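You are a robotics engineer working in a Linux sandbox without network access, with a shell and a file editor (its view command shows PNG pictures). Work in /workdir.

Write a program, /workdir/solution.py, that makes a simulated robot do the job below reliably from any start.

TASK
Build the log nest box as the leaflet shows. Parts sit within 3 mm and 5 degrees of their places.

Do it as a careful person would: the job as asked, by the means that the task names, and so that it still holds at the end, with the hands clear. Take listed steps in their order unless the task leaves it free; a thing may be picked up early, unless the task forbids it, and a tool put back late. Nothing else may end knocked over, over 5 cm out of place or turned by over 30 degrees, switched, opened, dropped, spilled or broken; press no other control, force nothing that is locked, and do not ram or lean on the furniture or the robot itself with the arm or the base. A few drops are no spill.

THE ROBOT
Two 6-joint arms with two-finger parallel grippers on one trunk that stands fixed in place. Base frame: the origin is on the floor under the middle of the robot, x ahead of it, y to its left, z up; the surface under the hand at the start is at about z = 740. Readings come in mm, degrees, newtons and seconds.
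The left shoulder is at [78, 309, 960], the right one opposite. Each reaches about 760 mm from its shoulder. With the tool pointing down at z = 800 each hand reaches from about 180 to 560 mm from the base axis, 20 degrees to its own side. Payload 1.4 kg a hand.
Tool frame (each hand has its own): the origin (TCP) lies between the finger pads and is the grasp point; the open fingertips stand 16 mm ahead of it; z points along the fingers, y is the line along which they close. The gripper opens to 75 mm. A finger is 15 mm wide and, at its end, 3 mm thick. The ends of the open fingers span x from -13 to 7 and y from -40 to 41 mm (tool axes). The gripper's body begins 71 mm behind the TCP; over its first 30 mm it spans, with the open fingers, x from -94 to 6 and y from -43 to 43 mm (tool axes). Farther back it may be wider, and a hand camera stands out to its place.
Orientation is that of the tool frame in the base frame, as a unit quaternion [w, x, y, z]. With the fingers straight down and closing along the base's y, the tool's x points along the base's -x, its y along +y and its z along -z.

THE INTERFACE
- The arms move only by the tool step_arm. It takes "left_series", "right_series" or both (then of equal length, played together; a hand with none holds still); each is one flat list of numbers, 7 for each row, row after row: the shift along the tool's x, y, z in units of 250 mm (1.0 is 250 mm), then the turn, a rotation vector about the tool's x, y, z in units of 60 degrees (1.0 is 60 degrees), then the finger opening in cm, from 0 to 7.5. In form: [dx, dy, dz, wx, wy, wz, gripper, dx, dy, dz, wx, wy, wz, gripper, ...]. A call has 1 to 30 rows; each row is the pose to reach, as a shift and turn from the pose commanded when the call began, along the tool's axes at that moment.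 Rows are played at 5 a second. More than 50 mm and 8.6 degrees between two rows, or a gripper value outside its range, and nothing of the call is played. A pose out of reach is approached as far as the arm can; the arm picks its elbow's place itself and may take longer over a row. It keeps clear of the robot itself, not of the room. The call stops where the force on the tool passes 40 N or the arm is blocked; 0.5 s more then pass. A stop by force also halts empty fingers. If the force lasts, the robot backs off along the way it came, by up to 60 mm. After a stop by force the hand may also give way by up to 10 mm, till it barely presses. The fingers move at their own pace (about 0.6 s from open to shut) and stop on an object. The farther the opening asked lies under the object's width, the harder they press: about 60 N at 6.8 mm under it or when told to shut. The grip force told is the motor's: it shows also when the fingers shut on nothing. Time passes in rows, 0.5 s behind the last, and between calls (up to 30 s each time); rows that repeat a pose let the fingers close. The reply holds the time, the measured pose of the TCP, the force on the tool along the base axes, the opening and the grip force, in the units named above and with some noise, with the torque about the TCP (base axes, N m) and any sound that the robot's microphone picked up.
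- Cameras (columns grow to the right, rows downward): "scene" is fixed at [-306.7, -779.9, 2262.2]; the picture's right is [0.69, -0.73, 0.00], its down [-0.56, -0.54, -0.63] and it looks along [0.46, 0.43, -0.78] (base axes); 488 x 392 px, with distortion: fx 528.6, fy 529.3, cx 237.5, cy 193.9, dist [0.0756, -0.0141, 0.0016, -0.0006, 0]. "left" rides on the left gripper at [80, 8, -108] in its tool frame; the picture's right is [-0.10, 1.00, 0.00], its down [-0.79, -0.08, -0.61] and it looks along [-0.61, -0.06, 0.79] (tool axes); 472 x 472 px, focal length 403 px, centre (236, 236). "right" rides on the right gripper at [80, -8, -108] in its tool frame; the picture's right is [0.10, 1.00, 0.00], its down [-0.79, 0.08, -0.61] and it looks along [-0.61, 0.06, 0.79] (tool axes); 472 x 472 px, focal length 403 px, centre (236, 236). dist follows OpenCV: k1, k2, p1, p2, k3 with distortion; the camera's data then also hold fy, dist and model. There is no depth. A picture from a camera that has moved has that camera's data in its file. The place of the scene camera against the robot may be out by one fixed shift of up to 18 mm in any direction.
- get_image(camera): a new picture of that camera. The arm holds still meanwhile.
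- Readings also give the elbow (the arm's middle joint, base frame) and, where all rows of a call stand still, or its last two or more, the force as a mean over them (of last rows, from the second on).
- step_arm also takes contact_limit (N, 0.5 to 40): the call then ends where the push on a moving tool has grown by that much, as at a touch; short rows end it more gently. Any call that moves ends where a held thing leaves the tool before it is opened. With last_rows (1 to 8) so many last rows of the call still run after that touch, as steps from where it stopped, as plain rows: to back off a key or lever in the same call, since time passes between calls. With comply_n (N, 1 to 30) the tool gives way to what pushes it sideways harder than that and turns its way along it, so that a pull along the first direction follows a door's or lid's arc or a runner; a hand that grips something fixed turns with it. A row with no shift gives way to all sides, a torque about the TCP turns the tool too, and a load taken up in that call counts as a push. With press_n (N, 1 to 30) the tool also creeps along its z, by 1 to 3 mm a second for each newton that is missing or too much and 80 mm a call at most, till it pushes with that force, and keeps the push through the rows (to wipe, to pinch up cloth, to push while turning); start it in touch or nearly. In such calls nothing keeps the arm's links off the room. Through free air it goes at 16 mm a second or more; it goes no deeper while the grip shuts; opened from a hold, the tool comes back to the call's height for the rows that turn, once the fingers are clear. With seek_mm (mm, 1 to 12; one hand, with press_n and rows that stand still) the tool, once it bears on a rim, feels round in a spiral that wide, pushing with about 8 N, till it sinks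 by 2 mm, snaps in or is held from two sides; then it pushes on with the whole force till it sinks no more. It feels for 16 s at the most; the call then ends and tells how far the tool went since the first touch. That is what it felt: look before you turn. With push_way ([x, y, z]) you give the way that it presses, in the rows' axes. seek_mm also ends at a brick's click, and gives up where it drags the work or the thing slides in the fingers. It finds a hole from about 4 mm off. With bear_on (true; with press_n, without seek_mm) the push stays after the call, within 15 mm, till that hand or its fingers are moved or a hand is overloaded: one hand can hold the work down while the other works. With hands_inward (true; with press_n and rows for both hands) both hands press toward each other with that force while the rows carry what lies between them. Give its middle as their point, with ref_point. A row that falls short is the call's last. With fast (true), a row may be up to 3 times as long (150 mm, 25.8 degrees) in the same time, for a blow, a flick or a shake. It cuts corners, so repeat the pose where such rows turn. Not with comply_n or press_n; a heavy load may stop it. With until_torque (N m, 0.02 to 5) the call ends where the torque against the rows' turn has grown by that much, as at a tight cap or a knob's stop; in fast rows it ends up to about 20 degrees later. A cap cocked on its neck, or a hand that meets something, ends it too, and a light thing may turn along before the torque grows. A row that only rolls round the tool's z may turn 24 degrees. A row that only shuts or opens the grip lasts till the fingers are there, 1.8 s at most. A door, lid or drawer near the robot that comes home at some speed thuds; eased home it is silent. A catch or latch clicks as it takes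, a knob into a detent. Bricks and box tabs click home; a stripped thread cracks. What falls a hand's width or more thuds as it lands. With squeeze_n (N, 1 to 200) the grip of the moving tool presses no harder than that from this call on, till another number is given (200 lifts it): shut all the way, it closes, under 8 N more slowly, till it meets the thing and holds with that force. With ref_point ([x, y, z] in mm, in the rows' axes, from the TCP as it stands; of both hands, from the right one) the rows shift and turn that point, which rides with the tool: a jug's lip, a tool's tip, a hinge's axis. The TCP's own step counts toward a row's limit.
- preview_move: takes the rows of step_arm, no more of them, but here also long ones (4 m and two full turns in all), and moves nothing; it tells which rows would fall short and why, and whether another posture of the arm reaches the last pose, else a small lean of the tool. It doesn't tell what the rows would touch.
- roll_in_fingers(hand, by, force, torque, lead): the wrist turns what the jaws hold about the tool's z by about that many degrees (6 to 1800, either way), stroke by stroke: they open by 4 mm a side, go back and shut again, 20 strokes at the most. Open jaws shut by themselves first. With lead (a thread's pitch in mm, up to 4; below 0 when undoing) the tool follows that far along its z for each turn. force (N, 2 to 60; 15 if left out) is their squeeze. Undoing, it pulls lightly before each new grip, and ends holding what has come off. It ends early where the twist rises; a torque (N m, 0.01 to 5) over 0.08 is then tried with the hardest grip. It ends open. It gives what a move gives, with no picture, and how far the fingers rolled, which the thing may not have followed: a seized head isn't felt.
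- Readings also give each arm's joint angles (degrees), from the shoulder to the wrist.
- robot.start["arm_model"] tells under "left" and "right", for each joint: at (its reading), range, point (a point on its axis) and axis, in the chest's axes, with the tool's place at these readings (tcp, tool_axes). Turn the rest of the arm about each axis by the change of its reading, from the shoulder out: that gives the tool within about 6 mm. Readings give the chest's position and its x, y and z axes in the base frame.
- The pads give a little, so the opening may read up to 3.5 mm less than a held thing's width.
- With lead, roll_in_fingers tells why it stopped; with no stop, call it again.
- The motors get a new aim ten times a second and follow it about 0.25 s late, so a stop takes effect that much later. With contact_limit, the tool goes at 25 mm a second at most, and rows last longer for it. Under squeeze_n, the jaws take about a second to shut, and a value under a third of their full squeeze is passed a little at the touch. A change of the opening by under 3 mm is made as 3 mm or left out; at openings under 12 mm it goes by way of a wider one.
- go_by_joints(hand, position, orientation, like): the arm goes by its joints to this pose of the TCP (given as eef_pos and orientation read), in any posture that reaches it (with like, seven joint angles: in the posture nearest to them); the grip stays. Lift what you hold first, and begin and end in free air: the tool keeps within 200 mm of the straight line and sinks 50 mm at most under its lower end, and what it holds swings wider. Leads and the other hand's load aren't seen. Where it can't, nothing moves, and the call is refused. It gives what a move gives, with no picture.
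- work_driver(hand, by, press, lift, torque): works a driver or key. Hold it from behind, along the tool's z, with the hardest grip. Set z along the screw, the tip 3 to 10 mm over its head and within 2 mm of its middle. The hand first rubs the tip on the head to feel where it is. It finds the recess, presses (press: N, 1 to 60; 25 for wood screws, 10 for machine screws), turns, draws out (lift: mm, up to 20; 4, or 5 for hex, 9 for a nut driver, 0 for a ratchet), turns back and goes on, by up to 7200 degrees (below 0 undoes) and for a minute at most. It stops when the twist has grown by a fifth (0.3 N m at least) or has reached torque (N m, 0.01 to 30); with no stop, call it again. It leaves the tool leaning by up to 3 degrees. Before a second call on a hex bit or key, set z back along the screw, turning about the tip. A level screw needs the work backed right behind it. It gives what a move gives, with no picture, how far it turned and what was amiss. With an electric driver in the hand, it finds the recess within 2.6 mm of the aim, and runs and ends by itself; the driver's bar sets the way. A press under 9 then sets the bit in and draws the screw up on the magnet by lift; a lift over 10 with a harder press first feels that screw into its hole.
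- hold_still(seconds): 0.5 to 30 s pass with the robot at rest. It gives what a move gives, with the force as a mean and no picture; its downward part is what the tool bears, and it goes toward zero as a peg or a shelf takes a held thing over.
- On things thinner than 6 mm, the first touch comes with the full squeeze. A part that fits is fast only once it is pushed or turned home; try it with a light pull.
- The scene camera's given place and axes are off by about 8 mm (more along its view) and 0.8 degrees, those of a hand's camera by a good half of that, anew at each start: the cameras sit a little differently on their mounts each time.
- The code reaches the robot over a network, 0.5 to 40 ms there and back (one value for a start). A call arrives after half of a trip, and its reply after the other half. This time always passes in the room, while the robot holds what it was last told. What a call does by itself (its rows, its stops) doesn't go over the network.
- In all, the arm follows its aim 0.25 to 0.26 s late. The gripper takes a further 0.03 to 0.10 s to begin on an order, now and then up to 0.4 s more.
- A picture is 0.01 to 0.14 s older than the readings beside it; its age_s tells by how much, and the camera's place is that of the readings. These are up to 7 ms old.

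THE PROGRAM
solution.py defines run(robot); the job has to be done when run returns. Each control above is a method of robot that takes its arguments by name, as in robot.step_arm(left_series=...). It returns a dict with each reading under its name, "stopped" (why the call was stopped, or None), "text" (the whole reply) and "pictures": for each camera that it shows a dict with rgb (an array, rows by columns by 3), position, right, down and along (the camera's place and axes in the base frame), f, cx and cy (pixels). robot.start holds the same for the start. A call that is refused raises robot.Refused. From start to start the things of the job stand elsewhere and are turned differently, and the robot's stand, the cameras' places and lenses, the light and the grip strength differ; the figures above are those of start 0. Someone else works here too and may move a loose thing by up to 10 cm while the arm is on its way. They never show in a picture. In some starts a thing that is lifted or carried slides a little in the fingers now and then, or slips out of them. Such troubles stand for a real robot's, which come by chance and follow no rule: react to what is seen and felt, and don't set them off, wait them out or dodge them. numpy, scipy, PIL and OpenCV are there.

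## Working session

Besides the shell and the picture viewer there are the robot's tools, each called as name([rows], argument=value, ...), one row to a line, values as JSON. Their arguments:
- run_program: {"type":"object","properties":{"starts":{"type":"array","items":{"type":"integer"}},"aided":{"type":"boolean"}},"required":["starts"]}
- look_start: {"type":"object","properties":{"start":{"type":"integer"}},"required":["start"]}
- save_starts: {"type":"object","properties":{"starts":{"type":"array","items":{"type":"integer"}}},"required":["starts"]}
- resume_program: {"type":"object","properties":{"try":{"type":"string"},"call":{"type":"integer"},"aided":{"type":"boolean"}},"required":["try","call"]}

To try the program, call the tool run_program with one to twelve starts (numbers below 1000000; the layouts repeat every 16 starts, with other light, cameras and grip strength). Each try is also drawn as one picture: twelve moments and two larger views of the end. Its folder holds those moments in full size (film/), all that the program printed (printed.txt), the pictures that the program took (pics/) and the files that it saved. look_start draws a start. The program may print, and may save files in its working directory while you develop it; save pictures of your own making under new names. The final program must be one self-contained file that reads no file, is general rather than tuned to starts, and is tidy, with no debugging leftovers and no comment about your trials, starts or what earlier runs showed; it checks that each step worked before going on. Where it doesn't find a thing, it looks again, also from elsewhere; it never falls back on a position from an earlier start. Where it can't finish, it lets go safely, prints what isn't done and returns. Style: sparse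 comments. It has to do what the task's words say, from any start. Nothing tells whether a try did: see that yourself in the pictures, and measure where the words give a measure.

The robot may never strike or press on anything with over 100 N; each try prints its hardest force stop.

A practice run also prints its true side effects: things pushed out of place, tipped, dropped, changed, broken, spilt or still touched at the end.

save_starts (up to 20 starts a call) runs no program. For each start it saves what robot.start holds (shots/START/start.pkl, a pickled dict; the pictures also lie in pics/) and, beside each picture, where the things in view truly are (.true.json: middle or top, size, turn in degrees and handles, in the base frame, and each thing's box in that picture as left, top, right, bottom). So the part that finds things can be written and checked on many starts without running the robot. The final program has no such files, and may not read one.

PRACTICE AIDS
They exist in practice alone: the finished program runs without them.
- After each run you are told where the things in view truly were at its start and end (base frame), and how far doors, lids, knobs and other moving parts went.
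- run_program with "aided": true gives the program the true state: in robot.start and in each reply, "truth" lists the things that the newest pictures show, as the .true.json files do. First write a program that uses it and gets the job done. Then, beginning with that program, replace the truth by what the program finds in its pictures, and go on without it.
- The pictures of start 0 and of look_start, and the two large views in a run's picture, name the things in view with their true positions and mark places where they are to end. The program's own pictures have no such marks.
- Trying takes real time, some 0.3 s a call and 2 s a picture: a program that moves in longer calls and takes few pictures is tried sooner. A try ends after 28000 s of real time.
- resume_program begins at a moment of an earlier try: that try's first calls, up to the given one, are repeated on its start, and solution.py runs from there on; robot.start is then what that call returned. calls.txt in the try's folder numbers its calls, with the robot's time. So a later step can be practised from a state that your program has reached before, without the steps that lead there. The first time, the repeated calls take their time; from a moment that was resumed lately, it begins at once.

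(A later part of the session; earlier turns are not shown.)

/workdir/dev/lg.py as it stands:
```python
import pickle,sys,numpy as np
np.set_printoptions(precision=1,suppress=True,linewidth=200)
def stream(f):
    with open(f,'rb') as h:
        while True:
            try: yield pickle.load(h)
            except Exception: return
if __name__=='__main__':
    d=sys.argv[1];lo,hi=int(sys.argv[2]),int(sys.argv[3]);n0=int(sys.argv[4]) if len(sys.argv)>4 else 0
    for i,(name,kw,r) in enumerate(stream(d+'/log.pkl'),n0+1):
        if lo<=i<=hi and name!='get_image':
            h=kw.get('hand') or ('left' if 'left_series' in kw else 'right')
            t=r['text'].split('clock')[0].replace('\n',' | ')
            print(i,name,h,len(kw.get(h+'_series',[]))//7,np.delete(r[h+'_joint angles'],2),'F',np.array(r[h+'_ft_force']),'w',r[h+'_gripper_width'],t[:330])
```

View /workdir/runs/012_start3/film.png

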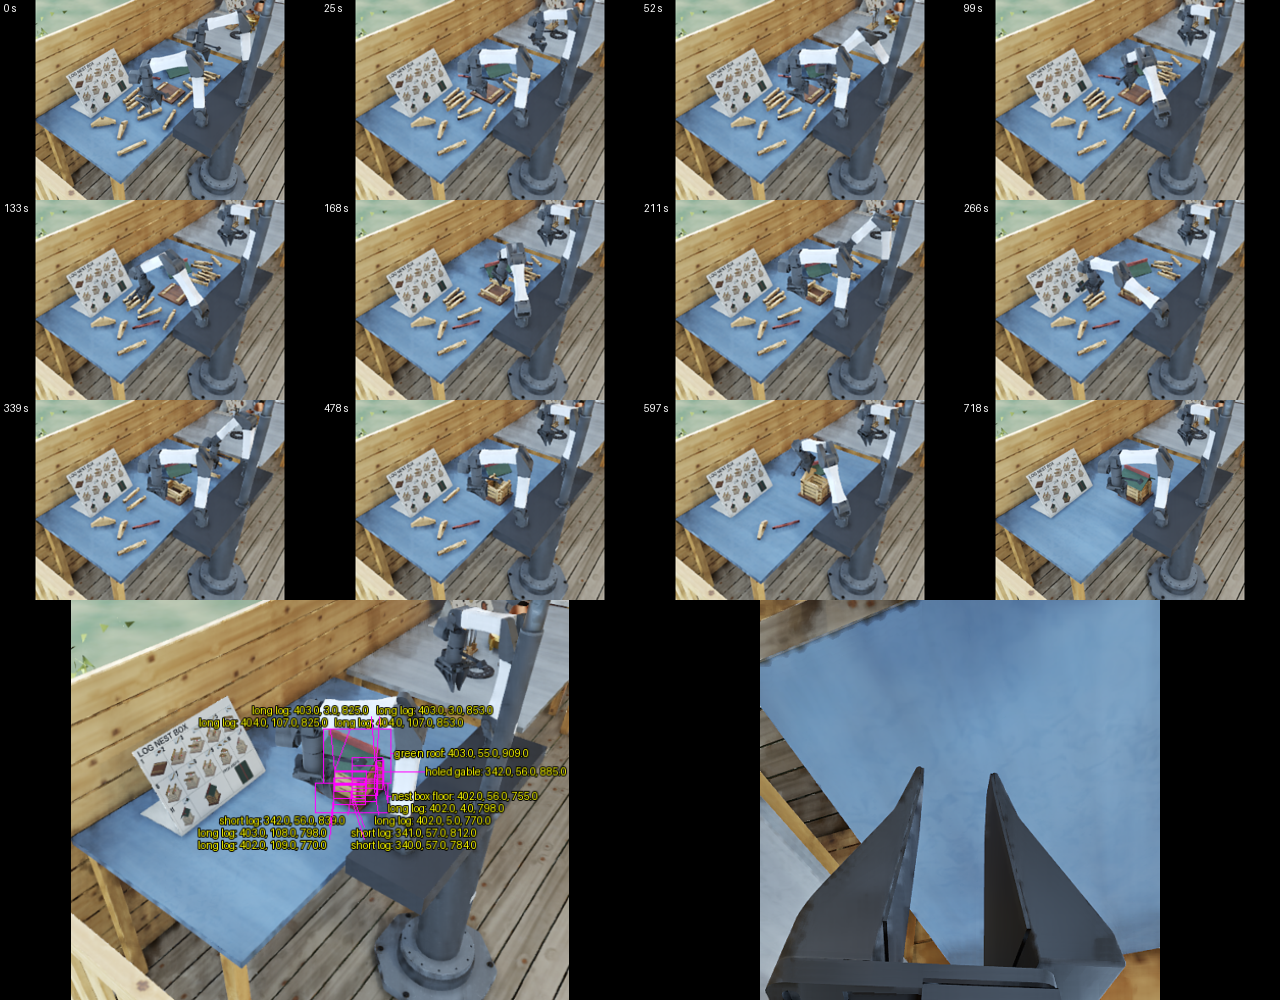

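```bash
cd /workdir; python3 dev/sm.py runs/012_start* | cut -c1-420
```

```text
runs/012_start0 s16 <55 site [430 40] 7 now 75 [594 66 755 ]> <55 relocate long [363 31 754 ] ('left', 0, 2)> s3 <75 relocate ridge [437 51 748] ('right', 0, 2)> <80 pinch width 12.9 tilt 0 pitch 15> s3 <104 slid floor True [438 43 755 ] 90 goal [430 40] 89> s3  | 112:l1l aD   | 128:l2l aD   | 143:s1r aD   | 159:s2r aD  
  175:l3l ad aD   | 196:l4l aD  
  212:s3r ad aD   | 238:s4r aD   | 254:l5l aaD   | 275:l6l aD   | 290:s5r aD   | 306:s6r aD  
  322:l7! <322 relocate long [659 361 754 ] ('left', -15, 9)> 
  338:l7l aD  s45 END t=2363 cpu=74
runs/012_start3 s6 <32 site [385 60] 6 now 8 [445 85 755 ]> <32 relocate long [304 69 754 ] ('right', 0, 2)> <45 relocate short [351 -62 754 ] ('right', 0, 1)> <67 slid floor True [392 62 755 ] 90 goal [385 60] 89> <67 relocate ridge [669 22 748] ('left', -22, 13)> <74 pinch width 12.6 tilt -22 pitch 33>  | 82:l1l aD   | 97:l2l aD   | 112:s1r aD   | 128:s2r aD   | 143:l3l aD   | 161:l4l aD  
  176:s3r aad aaaaD   | 205:s4r aD   | 220:l5l aD   | 236:l6r aD   | 252:s5r aaD   | 269:s6r aD   | 285:l7l aD  
  301:l8! <301 relocate long [619 274 753] ('left', 8, 6)> 
  314:l8l <321 STOP stopped in row 4 (left hand): the held thing left the tool; the comman> <321 SHORT e> <321 DROPPED long [422 267 901]> s1  | 325:l8l aD  
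  340:pgl  | 349:pgl aD   | 366:hgl aD  
  383:rll <387 pinch width 13.2 tilt 0 pitch 15> aD  
  398:r1r <403 pinch width 13.6 tilt 0 pitch 27> <404 STOP stopped in row 4 (right hand): the held thing left the tool; the comma> <404 SHORT e> <404 DROPPED roof [ 561 -203 824]> s1 
  408:r1r <412 pinch width 13.6 tilt 0 pitch 27> aaD  END t=2564 cpu=71
runs/012_start7 s16 <52 site [445 -40] 10 now 107 [ 628 -116 755 ]> <52 relocate long [390 -54 754 ] ('left', 0, 2)> s3 <73 relocate long [400 144 754 ] ('left', 0, 1)> s3 <90 relocate ridge [489 -69 748] ('right', 0, 2)> <95 pinch width 12.8 tilt 0 pitch 15> s3 <120 slid floor True [453 -46 755 ] 88 goal [445 -40] 90> s3  | 126:l1l aD   | 142:l2l aD   | 157:s1r aD  
  175:s2r <175 route right h 815 room 18 wanted 18> aD  
  190:l3l  | 193:l3l aD   | 209:l4l aD   | 224:s3r aD   | 240:s4r aD   | 255:l5l aD  
  271:l6! <271 relocate long [578 138 753] ('left', 8, 6)>  | 284:l6l aD   | 299:s5r aD   | 315:s6r aD  
  331:l7! <331 relocate long [639 140 753] ('left', 15, 9)> 
  345:l7l aD  s45 END t=2357 cpu=78
runs/012_start9 s6 <32 site [400 -20] 6 now 10 [448 -70 755 ]> <32 relocate ridge [ 307 -104 748] ('right', 0, 1)> <41 pinch width 12.6 tilt 0 pitch 15> <49 relocate long [419 69 753] ('left', 0, 1)> s3 <77 slid floor True [405 -29 755 ] 89 goal [400 -20] 90> s3 <85 relocate long [229 -70 754 ] ('right', 8, 7)>  | 98:l1r aD  
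  113:l2l ad ad aD  <144 relocate ridge [ 365 -141 747 ] []> 
  144:s1r aD  <160 relocate ridge [ 364 -142 747 ] []> 
  160:s2r aD  <175 relocate ridge [ 364 -142 747 ] []> <175 relocate long [605 49 753] ('left', 8, 8)> 
  190:l3l aD  <207 relocate ridge [ 364 -142 747 ] []> 
  207:l4r aD  <223 relocate ridge [ 364 -142 747 ] []> 
  223:s3r aD  <238 relocate ridge [ 364 -141 747 ] []> 
  238:s4r aD  <254 relocate ridge [ 364 -141 747 ] []> 
  254:l5l aD  <270 relocate ridge [ 364 -141 747 ] []> 
  270:l6l aD  <285 relocate ridge [ 364 -141 747 ] []> 
  285:s5r aD  <302 relocate ridge [ 364 -141 747 ] []> 
  302:s6! <302 relocate short [190 163 753] ('left', -28, 13)> 
  316:s6l aD  <331 relocate ridge [ 364 -142 747] []> 
  331:l7l aD  <346 relocate ridge [ 364 -142 747] []> 
  346:l8l aD  <362 relocate ridge [ 364 -142 747] []> 
  366:pgl aD  <382 relocate ridge [ 364 -142 747] []> 
  382:hgl aD  <397 relocate ridge [ 364 -142 747] []> 
  397:rl! <397 relocate ridge [ 364 -142 747] []> <397 relocate ridge [ 364 -142 747] []> <397 relocate roof [ 558 -341 782] ('right', 0, 4)> <402 pinch width 13.6 tilt 0 pitch 0> 
  410:rl! <410 relocate ridge [ 364 -142 747 ] []> <410 relocate ridge [ 364 -142 747 ] []> <410 relocate roof [ 363 -394 782] ('right', 0, 1)> <414 pinch width 13.6 tilt 0 pitch 15> 
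  422:rl! <422 relocate ridge [ 364 -142 747 ] []> <422 relocate ridge [ 364 -142 747 ] []> <422 relocate roof [ 404 -454 782] ('right', 0, 0)> <426 pinch width 13.6 tilt 0 pitch 15> 
  440:rl! <440 relocate ridge [ 364 -142 747 ] []> <440 relocate ridge [ 364 -142 747 ] []> <440 relocate roof [ 404 -435 782] ('right', 0, 0)> <444 pinch width 13.6 tilt 0 pitch 15> 
  452:rl! <452 relocate ridge [ 364 -142 747 ] []> <452 relocate ridge [ 364 -142 747 ] []> <452 relocate roof [ 426 -415 782] ('right', 0, 0)> <456 pinch width 13.6 tilt 0 pitch 15> 
  464:rl! <464 relocate ridge [ 364 -142 747 ] []> <464 relocate ridge [ 364 -142 747 ] []> <464 relocate roof [ 454 -435 782] ('right', 0, 0)> <469 pinch width 13.6 tilt 0 pitch 15> 
  477:rl! <477 relocate ridge [ 364 -142 747 ] []> <477 relocate ridge [ 364 -142 747 ] []> <477 relocate roof [ 444 -425 782] ('right', 0, 0)> <481 pinch width 13.6 tilt 0 pitch 15> 
  494:rl! <494 relocate ridge [ 364 -142 746] []> <494 relocate ridge [ 364 -142 746] []> <494 relocate roof [ 415 -434 782] ('right', 0, 0)> <499 pinch width 13.6 tilt 0 pitch 15> 
  507:rl! <507 relocate ridge [ 364 -142 746] []> <507 relocate ridge [ 364 -142 746] []> <507 relocate roof [ 405 -435 782] ('right', 0, 0)> <513 pinch width 13.6 tilt 0 pitch 15> 
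  521:rl! <521 relocate ridge [ 364 -142 746] []> <521 relocate ridge [ 364 -142 746] []> <521 relocate roof [ 425 -415 782] ('right', 0, 0)> <525 pinch width 13.6 tilt 0 pitch 15> 
  533:rl! <533 relocate ridge [ 364 -142 746] []> <533 relocate ridge [ 364 -142 746] []> <533 relocate roof [ 424 -405 782] ('right', 0, 0)> <537 pinch width 13.6 tilt 0 pitch 15> 
  549:rl! <549 relocate ridge [ 364 -142 746] []> <549 relocate ridge [ 364 -142 746] []> <549 relocate roof [ 404 -433 782] ('right', 0, 0)> <553 pinch width 13.6 tilt 0 pitch 15> END t=3075 cpu=118
above 72 med [ 0.1  0.1 19.   0.1 -0.1 18.9] sd [0.9 1.2 2.6 0.9 1.2 2.6]
felt 60 med [ 0.1 -0.1  0.2  0.1 -0.1  0.3] sd [0.8 0.8 0.7 0.8 0.8 0.6]
down 60 med [ 0.1 -0.2  0.4  0.1 -0.2  0.6] sd [0.5 0.6 0.5 0.5 0.6 0.4]
released 60 med [0.  0.  0.1 0.  0.  0.2] sd [0.4 0.5 0.3 0.4 0.5 0.2]
in hand 90 med [ 0.1  0.  -0.2  0.   0.   0. ] sd [1.  0.1 1.  0.3 0.2 0.3]
at grasp 121 med [-0.2  0.   0.9  0.1  0.1  0. ] sd [1.9 2.1 1.9 0.3 0.3 0.2]
```

```bash
cd /workdir && cat dev/at.py dev/idn.py dev/vw.py dev/pre.py; grep -n "search" runs/012_start7/notes.txt | sed -n '1,18p;40,60p' | cut -c1-80 | paste - - - ; python3 dev/at.py runs/012_start7 690 103 | head -50
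```

```text
# views that show a table point: python3 dev/at.py run x y
import sys;sys.path.insert(0,'/workdir/dev')
from vw import *
p=np.array([float(sys.argv[2]),float(sys.argv[3]),754]);R=[]
for e in stream(sys.argv[1]+'/views.pkl'):
    c=apply(inv(e[2]),p)
    if 50<c[2]<480 and np.abs(c[:2]/c[2]).max()<.5: R.append('%d(%d)'%(e[0],c[2]))
print(*R)
import sys;sys.path.insert(0,'/workdir/dev')
from pre import *
d=sys.argv[1];ims=[]
for n in calls(d,sys.argv[2:]):
    h,pic=pre(d,n);w=h.world;v=View(pic,h.camera,h.opening);w.fit(h,v);w.leads=[]
    for p in w.loose():
        if 'keep' not in sys.argv and not any(q.parent is p for q in w.parts): w.lose(p)
    w.upset='upset' in sys.argv;old=list(w.parts);lib.DBG=[];w.find_new(h,v)
    for r in lib.DBG: print(n,r[0],'own %.2f beside %.2f n %d good %.2f inner %.2f score %.0f'%r[1:7],r[7])
    w2=World();w2.parts=[p for p in w.parts if p not in old]+w.leads;print([(p.kind,p.fallen,p in w.parts) for p in w2.parts]);ims.append(overlay(v,w2,v.eye,1.3))
mont(ims,min(3,len(ims)),'/workdir/v/a.png')
# python3 dev/vw.py run cols scale call call ... [crop=x0,y0,x1,y1] [raw]
import sys;sys.path.insert(0,'/workdir/dev')
from lib import *
from lg import stream
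def load(d):
    V={v[0]:v for v in stream(d+'/views.pkl')}
    n0=int(open(d+'/notes.txt').read().split('resume ')[1].split()[0]) if 'resume ' in open(d+'/notes.txt').read(400) else 0
    L={i:e for i,e in enumerate((e for e in stream(d+'/log.pkl') if not isinstance(e[2],str)),n0+1)}
    return V,L
def mkview(V,L,n):
    _,h,eye,q,parts=V[n][:5];pic=dict(L[n][2]['pictures'][h]);pic['rgb']=cv2.imdecode(pic['rgb'],1)
    k=max(i for i in L if i<n and h+'_gripper_width' in L[i][2]) if any(i<n for i in L) else None
    cam=Camera(SIDE[h]);v=View(pic,cam,L[k][2][h+'_gripper_width'] if k else 75);v.eye=eye
    w=World();w.parts=[Part(k,m,f) for k,m,f,_,_ in parts]
    return v,w,q,h
if __name__=='__main__':
    d,cols,sc=sys.argv[1],int(sys.argv[2]),float(sys.argv[3]);V,L=load(d);ims=[];crop=None;raw='raw' in sys.argv;both='both' in sys.argv
    for a in sys.argv[4:]:
        if a.startswith('crop='): crop=[int(int(x)*sc) for x in a[5:].split(',')]
    for a in sys.argv[4:]:
        if not a[0].isdigit(): continue
        lo,hi=map(int,(a.split('-')*2)[:2] if '-' in a else (a,a))
        for n in [n for n in V if lo<=n<=hi]:
            v,w,q,h=mkview(V,L,n)
            for r in ([True,False] if both else [raw]):
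                im=overlay(v,World() if r else w,v.eye,sc)
                if crop: im=np.ascontiguousarray(im[crop[1]:crop[3],crop[0]:crop[2]])
                cv2.putText(im,'%d %s q%.2f'%(n,h[0],q),(5,18),0,.55,(0,255,255),2);ims.append(im)
    mont(ims,cols,'/workdir/v/a.png')
# re-run single looks: python3 dev/pre.py run calls.. [show] [cols=4] [sc=1]
import sys;sys.path.insert(0,'/workdir/dev')
from lib import *
import lib,zlib,io
class U(pickle.Unpickler):
    def persistent_load(s,i): return None if i=='robot' else SHAPES[i[6:]] if i.startswith('shape:') else getattr(lib,i[6:])
def pre(d,n):
    h,pic=U(io.BytesIO(zlib.decompress(open('%s/pre/%04d.z'%(d,n),'rb').read()))).load();pic['rgb']=cv2.imdecode(pic['rgb'],1)
    w=h.world;w.__dict__={**World().__dict__,**w.__dict__}
    for p in w.parts+w.leads:
        old='play' not in p.__dict__;p.__dict__={**Part(p.kind,p.local).__dict__,**p.__dict__}
        if old and p.parent is h: p.play=np.diag([5,.3,4,1,5,.7])**2
        if old and isinstance(p.parent,Part) and p.seat is None: p.play=np.diag([4,4,6,6,3,2.])**2
    return h,pic
def calls(d,args):
    N=sorted(int(f[:4]) for f in os.listdir(d+'/pre'))
    for a in args:
        if a[0].isdigit():
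            lo,hi=map(int,(a.split('-')*2)[:2] if '-' in a else (a,a));yield from (n for n in N if lo<=n<=hi)
if __name__=='__main__':
    d=sys.argv[1];ims=[];opt=dict(a.split('=') for a in sys.argv if '=' in a)
    for n in calls(d,sys.argv[2:]):
        h,pic=pre(d,n);w=h.world;lib.note=lambda *a:print('   ',*a);P={p:p.local for p in w.parts};t0=h.pose;t=time.time()
        h.look(pic);v=h.view
        print(n,'t %.1f q %.2f'%(time.time()-t,v.quality),'tool',to_twist(inv(t0)@h.pose).round(1),*['%s %s q%.2f'%(p.kind,to_twist(inv(P[p])@p.local).round(1),p.quality) for p in w.parts if p in P and p.play is not None],
              *['+%s%s'%(p.kind,p.middle[:2].round()) for p in w.parts if p not in P],*['-%s%s'%(p.kind,p.middle[:2].round()) for p in P if p not in w.parts])
        ims.append(overlay(v,w,v.eye,float(opt.get('sc',1)),'%d q%.2f'%(n,v.quality)))
    mont(ims,int(opt.get('cols',4)),'/workdir/v/a.png')
2:19 search ['short', 'gable'] 0 leads 98 cells	3:21 search ['gable'] 0 leads 69 cells	4:23 search ['gable'] 0 leads 57 cells
5:25 search ['gable'] 0 leads 52 cells	6:27 search ['gable'] 0 leads 49 cells	7:27 search ['gable'] 0 leads 659 cells
8:29 search ['gable'] 0 leads 543 cells	9:31 search ['gable'] 0 leads 443 cells	10:33 search ['gable'] 0 leads 344 cells
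11:36 search ['gable'] 0 leads 241 cells	12:39 search ['gable'] 0 leads 197 cells	13:41 search ['gable'] 0 leads 145 cells
14:43 search ['gable'] 0 leads 118 cells	15:45 search ['gable'] 0 leads 95 cells	16:48 search ['gable'] 1 leads 339 cells
17:50 search ['gable'] 2 leads 234 cells	26:65 search ['gable'] 1 leads 164 cells	27:67 search ['gable'] 1 leads 152 cells
253:382 search ['long', 'gable'] 3 leads 76 cells	254:384 search ['long', 'gable'] 3 leads 76 cells	255:386 search ['long', 'gable'] 3 leads 76 cells
256:388 search ['long', 'gable'] 3 leads 76 cells	257:390 search ['long', 'gable'] 3 leads 76 cells	258:392 search ['long', 'gable'] 2 leads 76 cells
259:394 search ['long', 'gable'] 2 leads 76 cells	260:396 search ['long', 'gable'] 2 leads 76 cells	261:398 search ['long', 'gable'] 2 leads 76 cells
262:400 search ['long', 'gable'] 2 leads 76 cells	263:402 search ['long', 'gable'] 2 leads 76 cells	264:404 search ['long', 'gable'] 2 leads 76 cells
265:406 search ['long', 'gable'] 2 leads 76 cells	266:408 search ['long', 'gable'] 2 leads 76 cells	267:410 search ['long', 'gable'] 2 leads 76 cells
268:412 search ['long', 'gable'] 2 leads 76 cells	269:412 search ['long', 'gable'] 0 leads 1144 cells	270:414 search ['long', 'gable'] 1 leads 947 cells
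271:417 search ['long', 'gable'] 1 leads 749 cells	272:419 search ['long', 'gable'] 1 leads 659 cells	273:422 search ['long', 'gable'] 1 leads 546 cells
8(479) 36(448) 110(416) 113(362) 135(357) 137(345) 139(334) 142(362) 202(374) 204(361) 206(350) 209(379) 264(389) 266(379) 268(367) 271(395) 280(340) 284(365) 286(387) 290(379) 334(227) 339(215) 341(340) 345(363) 347(361) 351(358) 353(404) 355(395) 357(384) 360(413) 362(432) 366(447) 370(464) 372(462) 376(447) 380(468) 382(437) 386(447) 388(455) 390(455) 392(462) 396(446) 400(470) 402(466) 404(465) 406(453) 410(445)
```

```bash
cd /workdir && cat src/b_view.py
```

```text
# ---------------------------------------------------------------- pictures

# Outline of a finger as the hand camera sees it: tool x, y outward from its pad, tool z.
FINGER = np.array([[-56.33, 2.57, -42.78], [-7.82, -0.19, 12.49], [6.19, 0.38, 16.25], [6.33, 2.81, 14.73],
                   [6.55, 7.45, -12.39], [6.76, 24.93, -54.9], [6.92, 24.74, -63.97]])
# How well a pixel's colour (columns) agrees with an expected colour (rows).
AGREEMENT = np.array([[1, 0, 0, 0, 0, 0.5], [0, 1, 0.6, 0.1, 0, 0.4], [0, 0.3, 1, 0.5, 0, 0.4],
                      [0, 0, 0.5, 1, 0, 0.3], [0, 0, 0, 0, 1, 0.4]], np.float32)
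GAMMA = 2.2
CHROMA = np.array([[-0.28, 0.23], [0.1, -0.25], [0.2, -0.1], [0.55, 0], [-0.38, -0.06]])


def chroma_of(rgb):
    level = np.log(np.maximum(rgb, 0) + 4)
    return level[..., [0, 2]] - level[..., 1:2]


class Camera:
    """A hand camera: where it sits on the tool, and its colour cast."""

    def __init__(self, side):
        along, right = np.array([-0.6085, -0.059 * side, 0.7914]), np.array([-0.0965 * side, 0.9953, 0])
        along /= norm(along)
        right -= along * (along @ right)
        right /= norm(right)
        self.side = side
        self.drawing = pose(np.array([right, np.cross(along, right), along]).T, (80, 7.7 * side, -107.7))
        self.mount = self.drawing
        self.cast_sum, self.cast_weight = np.zeros(2), 1e-3

    def colours(self, rgb):
        chroma = chroma_of(cv2.GaussianBlur(rgb, (0, 0), 0.8))
        offsets = chroma[::4, ::4].reshape(-1, 2) - CHROMA[BLUE]
        near = offsets[norm(offsets - self.cast_sum / self.cast_weight) < 0.14]
        if len(near) > 1500:
            self.cast_sum = self.cast_sum + np.median(near, 0) * len(near)
            self.cast_weight += len(near)
        u, v = np.moveaxis(chroma - self.cast_sum / self.cast_weight, 2, 0)
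        hue, strength = np.arctan2(-v, u) / RAD, np.hypot(u, v)
        colour = np.full(u.shape, OTHER, np.uint8)
        colour[(v - u > 0.33) & (v > 0.08)] = BLUE
        colour[(hue > 45) & (hue < 115) & (strength > 0.08)] = WOOD
        colour[(hue > 0) & (hue <= 45) & (strength > 0.1)] = BROWN
        colour[(hue > -30) & (hue <= 16) & (strength > 0.32)] = RED
        colour[(u < -0.17) & (v < 0.07)] = GREEN
        return colour

    def finger_edges(self, view, opening, mount):
        lines = []
        for s in (-1, 1):
            outline = (FINGER + [0, opening / 2, 0]) * [1, s, 1]
            lines += zip(outline, outline[1:], (22, 4, 1, 8, 16, 2))
        lines.append((*np.array([[10.22, self.side * (opening / 2 + y), -66.35] for y in (-30, 2)]), 12))
        uv, normal = [], []
        for a, b, n in lines:
            uv.append(view.pixels(apply(inv(mount), a + (b - a) * (np.arange(n)[:, None] + 0.5) / n)))
            d = np.diff(view.pixels(apply(inv(mount), np.array([a, b]))), axis=0)[0]
            normal += [np.array([d[1], -d[0]]) / norm(d)] * n
        return np.vstack(uv), np.array(normal)

    def calibrate(self, shots):
        """Find the true mount from the fingers' edges in some (view, opening) pairs."""
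        spread, x = np.array([2.2, 2.2, 4.5, 0.46, 0.46, 0.46]), np.zeros(6)
        for stage, reach in enumerate((40, 40, 20, 6, 4, 3, 2)):
            rates, strengths = [], []
            for view, opening in shots:
                def edges(at):
                    return self.finger_edges(view, opening, self.drawing @ from_twist(at * spread))
                uv, normal = edges(x)
                rates.append(np.array([((edges(x + 0.1 * e)[0] - uv) * normal).sum(1) * 10 for e in np.eye(6)]).T)
                level = np.log(view.profiles(uv, normal, reach + 1).clip(0) + 25)
                strengths.append(norm(level[:, 4:] - level[:, :-4]) * view.contains(uv)[:, None])
            rate, strength = np.vstack(rates), np.vstack(strengths)
            if stage < 3:
                strength, step = cv2.GaussianBlur(np.minimum(strength, 0.35), (17, 1), 4), np.zeros(6)
                for width in (1, 0.4, 0.15):
                    tries = np.vstack([step, step + RNG.normal(size=(3000, 6)) * width])
                    where = np.clip((tries @ rate.T + reach) * 2 + 0.5, 0, 4 * reach).astype(int)
                    score = strength[np.arange(len(rate)), where].sum(1) - 0.05 * ((tries + x) ** 2).sum(1)
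                    step = tries[score.argmax()]
            else:
                miss, height = peaks(strength, strength[:, 1:-1].argmax(1) + 1)
                weight = np.clip(height / 0.3, 0, 1) * (height > 0.1) / (1 + (4 * miss / reach) ** 2) / (reach / 2) ** 2
                step = np.linalg.solve(rate.T @ (rate * weight[:, None]) + np.eye(6), rate.T @ (weight * miss) - x)
            x = x + step
        self.mount = self.drawing @ from_twist(x * spread)

    def hidden(self, view, opening):
        """The pixels that the gripper covers."""
        outline = np.vstack([1.5 * FINGER[0] - 0.5 * FINGER[1], FINGER, [7, 25, -75]]) + [0, opening / 2, 0]
        rack = np.array([[10.2, opening / 2 + y, z] for y, z in ((-39, -66.3), (25, -66.3), (25, -90), (-39, -90))])
        body = np.array([[0, y, z] for y, z in ((-60, -68), (60, -68), (60, -100), (-60, -100))])
        mask = np.zeros(view.rgb.shape[:2], np.uint8)
        for corners in (outline, outline * [1, -1, 1], rack * [1, self.side, 1], body):
            cv2.fillPoly(mask, [view.pixels(apply(inv(self.mount), corners)).round().astype(np.int32)], 1)
        return grow(mask, 4)


def grow(mask, radius):
    return cv2.dilate(mask.astype(np.uint8), np.ones((2 * radius + 1,) * 2, np.uint8)) > 0


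def peaks(strength, index):
    """Offset from the middle, in pixels, and height of one peak in each row of half-pixel steps."""
    rows = np.arange(len(index))
    a, b, c = (strength[rows, index + k] for k in (-1, 0, 1))
    fraction = np.clip(0.5 * (a - c) / (a - 2 * b + c - 1e-9), -1, 1)
    return (index + fraction - (strength.shape[1] - 1) / 2) / 2, b


class Edges:
    """Points on visible edges: their body, place on it, pixel, normal, and the colours on both sides."""

    def __init__(self, **fields):
        self.__dict__.update(fields)

    def __getitem__(self, which):
        return Edges(**{name: values[which] for name, values in vars(self).items()})

    def __len__(self):
        return len(self.body)


class View:
    """One picture. Bodies are given to it as (shape, pose in the camera's frame) pairs."""

    def __init__(self, picture, camera, opening):
        self.rgb = picture["rgb"].astype(np.float32)
        self.focal, self.middle = picture["f"], np.array([picture["cx"], picture["cy"]]) - 0.5
        self.last = np.array(self.rgb.shape[1::-1]) - 1
        self.colour = camera.colours(self.rgb)
        self.hidden = camera.hidden(self, opening)
        self.hidden[[0, -1]] = self.hidden[:, [0, -1]] = True
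        self.maps, self.eye, self.quality = {}, None, 0.0

    def pixels(self, points):
        return points[..., :2] / np.maximum(points[..., 2:], 1) * self.focal + self.middle

    def rays(self, uv):
        return np.c_[(uv - self.middle) / self.focal, np.ones(len(uv))]

    def contains(self, uv):
        return ((uv > 4) & (uv < self.last - 4)).all(-1)

    def lookup(self, image, uv):
        index = np.clip(uv + 0.5, 0, self.last).astype(int)
        return image[index[..., 1], index[..., 0]]

    def shows(self, uv):
        return self.contains(uv) & ~self.lookup(self.hidden, uv)

    def outline(self, bodies):
        mask = np.zeros(self.colour.shape, np.uint8)
        for shape, m in bodies:
            for _, corners, _ in shape.pieces:
                points = apply(m, corners)
                if points[:, 2].min() > 1:
                    cv2.fillConvexPoly(mask, cv2.convexHull(self.pixels(points).round().astype(np.int32)), 1)
        return mask > 0

    def cast(self, uv, bodies):
        """Depth, body, colour and surface normal that each pixel should show."""
        rays, n = self.rays(uv), len(uv)
        depth, owner, colour, normal = np.full(n, 1e5), np.full(n, -1), np.full(n, BLUE), np.zeros((n, 3))

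        def within(corners, among):
            box_uv, u, v = self.pixels(corners), uv[among, 0], uv[among, 1]
            (u0, v0), (u1, v1) = box_uv.min(0), box_uv.max(0)
            return among[(u >= u0) & (u <= u1) & (v >= v0) & (v <= v1)]

        for b, (shape, m) in enumerate(bodies):
            near = within(apply(m, shape.corners), np.arange(n))
            for piece_colour, corners, planes in shape.pieces if len(near) else ():
                i = within(apply(m, corners), near)
                facing = planes[:, :3] @ m[:3, :3].T
                slope = facing @ rays[i].T
                t = (facing @ m[:3, 3] - planes[:, 3])[:, None] / (slope + 1e-12)
                entries = np.where(slope < 0, t, -1e9)
                entry = entries.max(0)
                hit = (entry < np.where(slope < 0, 1e9, t).min(0)) & (entry > 0) & (entry < depth[i])
                j = i[hit]
                depth[j], owner[j], colour[j], normal[j] = entry[hit], b, piece_colour, facing[entries[:, hit].argmax(0)]
        return depth, owner, colour, normal

    def edges(self, bodies, which, step=5.0):
        body, local, ends = [], [], []
        for b in which:
            shape, m = bodies[b]
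            seen = ((inv(m)[:3, 3] - shape.edges[:, :1]) * shape.edges[:, 2:]).sum(2).max(1) > 0
            body += [b] * seen.sum()
            local.append(shape.edges[seen, :2])
            ends.append(apply(m, local[-1]))
        body, local, ends = np.array(body, int), np.vstack(local), np.vstack(ends)
        run = np.diff(self.pixels(ends), axis=1)[:, 0]
        length = np.minimum(norm(run), 500) * (ends[..., 2].min(1) > 15)
        step = max(step, length.sum() / 9000)
        count = np.where(length > 4, np.maximum(length / step, 1), 0).astype(int)
        e = np.repeat(np.arange(len(count)), count)
        t = ((np.arange(len(e)) - np.repeat(np.cumsum(count) - count, count) + 0.5) / count[e])[:, None]
        points = ends[e, 0] * (1 - t) + ends[e, 1] * t
        found = Edges(body=body[e], local=local[e, 0] * (1 - t) + local[e, 1] * t, points=points, uv=self.pixels(points),
                      normal=run[e, ::-1] * [-1, 1] / norm(run[e])[:, None],
                      lengthwise=np.abs(local[e, 0, 0] - local[e, 1, 0]) > 1.5, line=e)
        found = found[self.shows(found.uv)]
        found = found[self.cast(found.uv, bodies)[0] > found.points[:, 2] - 0.4]
        sides = np.array([-1, 1])[:, None, None] * found.normal
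        depth, owner, _, facing = self.cast((found.uv + 0.3 * sides).reshape(-1, 2), bodies)
        behind, owner, facing = depth.reshape(2, -1) - found.points[:, 2], owner.reshape(2, -1), facing.reshape(2, -1, 3)
        parallel = (facing[0] * facing[1]).sum(1)
        crease = (owner[0] != owner[1]) | (parallel < 0.9) | (np.abs(((behind[1] - behind[0])[:, None] * facing[0] * self.rays(found.uv)).sum(1)) > 2)
        found = found[(owner == found.body).any(0) & crease]
        sides = np.array([-1, 1])[:, None, None] * found.normal
        _, owner, colour, _ = self.cast((found.uv + 2.5 * sides).reshape(-1, 2), bodies)
        found.owner, found.colour = owner.reshape(2, -1).T, colour.reshape(2, -1).T
        found.border = found.colour[:, 0] != found.colour[:, 1]
        found.share = np.bincount(found.line)[found.line] ** -0.5 * np.where(found.border, 1, 0.7)
        return found

    def motion(self, points, frame):
        """Pixel motion of points per unit of twist in a frame, both given in the camera's frame."""
        z = points[:, 2]
        rate = np.zeros((len(z), 2, 3))
        rate[:, 0, 0] = rate[:, 1, 1] = 1
        rate[:, :, 2] = -points[:, :2] / z[:, None]
        rate = rate @ frame[:3, :3] * (self.focal / z)[:, None, None]
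        return np.concatenate([rate, np.cross(apply(inv(frame), points)[:, None], rate) * RAD], 2)

    def profiles(self, uv, normal, reach):
        offsets, total = np.arange(-reach, reach + 0.01, 0.5)[None, :, None], 0
        for aside in (-1.3, 0, 1.3):
            at = ((uv + aside * normal[:, ::-1] * [1, -1])[:, None] + normal[:, None] * offsets).astype(np.float32)
            total = total + cv2.remap(self.rgb, at[..., 0], at[..., 1], cv2.INTER_CUBIC, borderMode=cv2.BORDER_REPLICATE)
        return total / 3

    def crossings(self, edges, uv, reach):
        """Offsets along each point's normal, and weights that are above zero where an edge crosses there."""
        profile = self.profiles(uv, edges.normal, reach + 2)
        level = cv2.blur(profile.mean(2), (15, 1))[:, 3:-4, None].clip(0) + 1
        light = profile.clip(0) ** GAMMA
        strength = norm((light[:, 5:-2] - light[:, 2:-5]) / (GAMMA * level ** (GAMMA - 1)))
        expected = CHROMA[edges.colour[:, 1]] - CHROMA[edges.colour[:, 0]]
        chroma = chroma_of(profile)
        change = (chroma[:, 7:] - chroma[:, :-7])[:, 1:-1]
        along = (change * expected[:, None]).sum(2) / ((expected ** 2).sum(1)[:, None] + 1e-9)
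        fitting = np.clip(np.where(edges.border[:, None], along / 0.3, 2.2 - norm(change) / 0.22), 0, 1)
        a, b, c = strength[:, :-2], strength[:, 1:-1], strength[:, 2:]
        offsets = (np.arange(b.shape[1]) - (b.shape[1] - 1) / 2 + np.clip(0.5 * (a - c) / (a - 2 * b + c - 1e-9), -1, 1)) / 2
        return offsets, (b >= c) * (b > a) * np.clip((b - 4) / 20, 0, 1) * fitting

    def match(self, edges, uv, reach):
        """Offset along the normal of the picture's edge next to each point, and a weight for it."""
        offsets, weight = self.crossings(edges, uv, reach)
        best = np.arange(len(uv)), (weight * np.exp(-0.5 * (offsets / (0.6 * reach)) ** 2)).argmax(1)
        return offsets[best], weight[best]

    def lock(self, edges, motion, covariance, start=np.zeros(6), reach=24):
        """Edge matching from many starting points; gives the best twist and its score, with 1 for a perfect fit."""
        keep = np.argsort(-edges.share * RNG.uniform(0.2, 1, len(edges)))[:320]
        edges, motion, root = edges[keep], motion[keep], square_root(covariance)
        uv, across = edges.uv + motion @ start, (motion * edges.normal[:, :, None]).sum(1)
        offsets, weight = self.crossings(edges, uv, reach)
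        weight = weight * self.shows(uv[:, None] + offsets[..., None] * edges.normal[:, None]) * edges.share[:, None]
        top = np.arange(len(uv))[:, None], np.argsort(-weight * (1 - np.abs(offsets) / reach / 3))[:, :2 + reach // 3]
        offsets, weight = np.float32(offsets[top] + (across @ start)[:, None]).T[:, None], np.float32(weight[top]).T[:, None]
        rate = across @ root
        squares = (rate[:, :, None] * rate[:, None]).reshape(-1, 36)
        stiffness = (edges.share @ squares).reshape(6, 6) / edges.share.sum()
        best = np.array([np.linalg.lstsq(root, start, rcond=1e-4)[0]])
        for widths in ((reach / 12, reach / 5, reach / 2), (1.5, reach / 6)):
            spreads = [square_root(np.linalg.inv(np.eye(6) / 2 + stiffness / w ** 2)) for w in widths]
            x = np.vstack([best, *(best[0] + RNG.normal(size=(reach, 6)) @ s.T for s in spreads)])
            for blur in (2.0, 1.5, 1.2, 0.9, 0.9, 0.8):
                miss = offsets - np.float32(x @ rate.T)
                pulls = weight * np.exp(-0.5 * (miss / blur) ** 2)
                score, pulls = pulls.max(0).sum(1) - 0.5 * (x * x).sum(1), pulls / blur ** 2
                best = x[[score.argmax()]]
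                x = x + np.linalg.solve(np.eye(6) + (pulls.sum(0) @ squares).reshape(-1, 6, 6),
                                        ((pulls * miss).sum(0) @ rate - x)[..., None])[..., 0]
        return root @ best[0], score.max() / (edges.share.sum() + 5)

    def evidence(self, blur):
        """Blurred maps: five of colour agreement, then four of edge strength by direction."""
        if not self.maps:
            level = np.log(cv2.GaussianBlur(self.rgb, (0, 0), 0.7) + 20)
            dx, dy = cv2.Sobel(level, -1, 1, 0, scale=1 / 8), cv2.Sobel(level, -1, 0, 1, scale=1 / 8)
            xx, xy, yy = (cv2.transform(a * b, np.ones((1, 3))) for a, b in ((dx, dx), (dx, dy), (dy, dy)))
            slopes = [np.minimum(np.sqrt(np.abs(s)) / 0.07, 1) for s in (xx, (xx + yy) / 2 + xy, yy, (xx + yy) / 2 - xy)]
            self.maps[0] = np.array([*AGREEMENT[:, self.colour], *slopes])
            self.maps[0][:, self.hidden] = np.float32([0.6] * 5 + [0.35] * 4)[:, None]
        if blur not in self.maps:
            self.maps[blur] = np.array([cv2.blur(m, (blur, blur)) for m in self.maps[0]])
        return self.maps[blur]

    def search(self, edges, motion, covariance, tries=400):
        """The twist, out of a Gaussian, under which the edges fit best: a random search, coarse to fine."""
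        keep = RNG.permutation(len(edges))[:330]
        edges, motion = edges[keep], motion[keep]
        root = square_root(covariance)
        motion, b = motion @ root, edges.border
        across = (motion * edges.normal[:, :, None]).sum(1)
        stiffness = across.T @ across / len(edges)
        direction = np.round(np.arctan2(edges.normal[:, 1], edges.normal[:, 0]) / RAD / 45).astype(int) % 4
        layer = np.r_[5 + direction, edges.colour[b, 0], edges.colour[b, 1]]
        uv = np.vstack([edges.uv, (edges.uv - 2.5 * edges.normal)[b], (edges.uv + 2.5 * edges.normal)[b]])
        motion = np.vstack([motion, motion[b], motion[b]]).reshape(-1, 6).T.astype(np.float32)
        best, width = np.zeros(6), 1.3 * np.sqrt(np.linalg.eigvalsh(stiffness)[-1])
        for stage in itertools.count():
            maps = self.evidence(13 if width > 9 else 5 if width > 2.5 else 0)
            weight = np.r_[np.full(len(edges), 0.3 if width > 9 else 1), np.ones(2 * b.sum())]
            spread = np.linalg.cholesky(np.linalg.inv(np.eye(6) * (1 + stage) / 1.7 + stiffness / width ** 2 * (stage > 0)))
            x = np.vstack([best, best + RNG.normal(size=(tries * (3 if width > 9 else 1), 6)) @ spread.T])
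            at = uv.astype(np.float32) + (x.astype(np.float32) @ motion).reshape(len(x), -1, 2)
            at = np.clip(at + 0.5, 0, self.last.astype(np.float32)).astype(np.int32)
            score = maps[layer, at[..., 1], at[..., 0]] @ weight / (weight.sum() + 30) - 0.003 * (x * x).sum(1)
            top = np.argsort(-score)[:6]
            top = top[norm((x[top] - x[top[0]]) @ across.T) / np.sqrt(len(edges)) < width]
            best, width = x[top].mean(0), width * 0.45
            if width < 0.5:
                return root @ best

    def refine(self, edges, motion, covariance, start):
        """Robust least squares on the edges; gives the offsets and the normal equations."""
        rate, x = (motion * edges.normal[:, :, None]).sum(1), start
        for reach in (4, 2.5, 2):
            miss, weight = self.match(edges, edges.uv + motion @ x, reach)
            miss = miss + rate @ x
            for _ in range(2):
                w = weight / (1 + ((miss - rate @ x) / (reach / 3)) ** 2) * np.where(edges.border, 0.6, 0.3)
                information, pull = rate.T @ (rate * w[:, None]), rate.T @ (w * miss)
                x = covariance @ np.linalg.solve(np.eye(len(x)) + information @ covariance, pull)
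        edges.good = (np.abs(miss - rate @ x) < 1.3) & (weight > 0.25)
        return x, information, pull

    def agreement(self, edges, moved=0):
        """Per edge point, how well the colours on its two sides agree with those expected."""
        at = (edges.uv + moved)[:, None] + 2.5 * np.array([-1, 1])[:, None] * edges.normal[:, None]
        return np.where(self.shows(at), AGREEMENT[edges.colour, self.lookup(self.colour, at)], np.nan)
```

```bash
cd /workdir && python3 dev/idn.py runs/012_start7 334 339 347 351 360 366 keep
```

```text
334 long own 0.94 beside 0.41 n 32 good 0.31 inner 0.27 score -148 False
334 short own 0.93 beside 0.41 n 29 good 0.29 inner 0.26 score -150 False
334 gable own 0.97 beside 0.76 n 102 good 0.95 inner 0.99 score 135 True
334 long own 0.85 beside 0.74 n 94 good 0.59 inner 0.51 score -32 False
334 short own 1.00 beside 0.74 n 122 good 0.78 inner 0.79 score 94 False
334 gable own 0.77 beside 0.88 n 36 good 0.51 inner 0.21 score -74 False
[('gable', False, True), ('short', False, False)]
339 long own 0.81 beside 0.68 n 112 good 0.55 inner 0.53 score -63 False
339 short own 0.98 beside 0.68 n 140 good 0.79 inner 0.83 score 129 False
339 gable own 0.76 beside 0.86 n 48 good 0.48 inner 0.22 score -102 False
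[('short', False, False)]
347 long own 0.94 beside 0.14 n 7 good 0.07 inner 0.39 score -176 False
347 short own 0.94 beside 0.22 n 13 good 0.15 inner 0.46 score -140 False
347 gable own 0.95 beside 0.12 n 3 good 0.20 inner 0.00 score -22 False
[]
[]
360 long own 0.99 beside 0.77 n 74 good 0.83 inner 0.96 score 68 True
360 short own 0.96 beside 0.53 n 43 good 0.62 inner 0.76 score 0 False
360 gable own 0.43 beside 0.68 n 5 good 0.09 inner 0.25 score -104 False
360 long own 0.81 beside 0.77 n 14 good 0.64 inner 0.35 score -5 False
360 short own 0.76 beside 0.71 n 11 good 0.48 inner 0.32 score -17 False
360 gable own 0.64 beside 0.97 n 29 good 0.85 inner 0.71 score 22 False
[('long', False, True), ('long', False, False)]
366 long own 0.96 beside 0.18 n 43 good 0.61 inner 0.44 score -16 False
366 short own 0.94 beside 0.20 n 11 good 0.22 inner 0.50 score -65 False
366 gable own 0.80 beside 0.46 n 18 good 0.26 inner 0.43 score -86 False
[]
```

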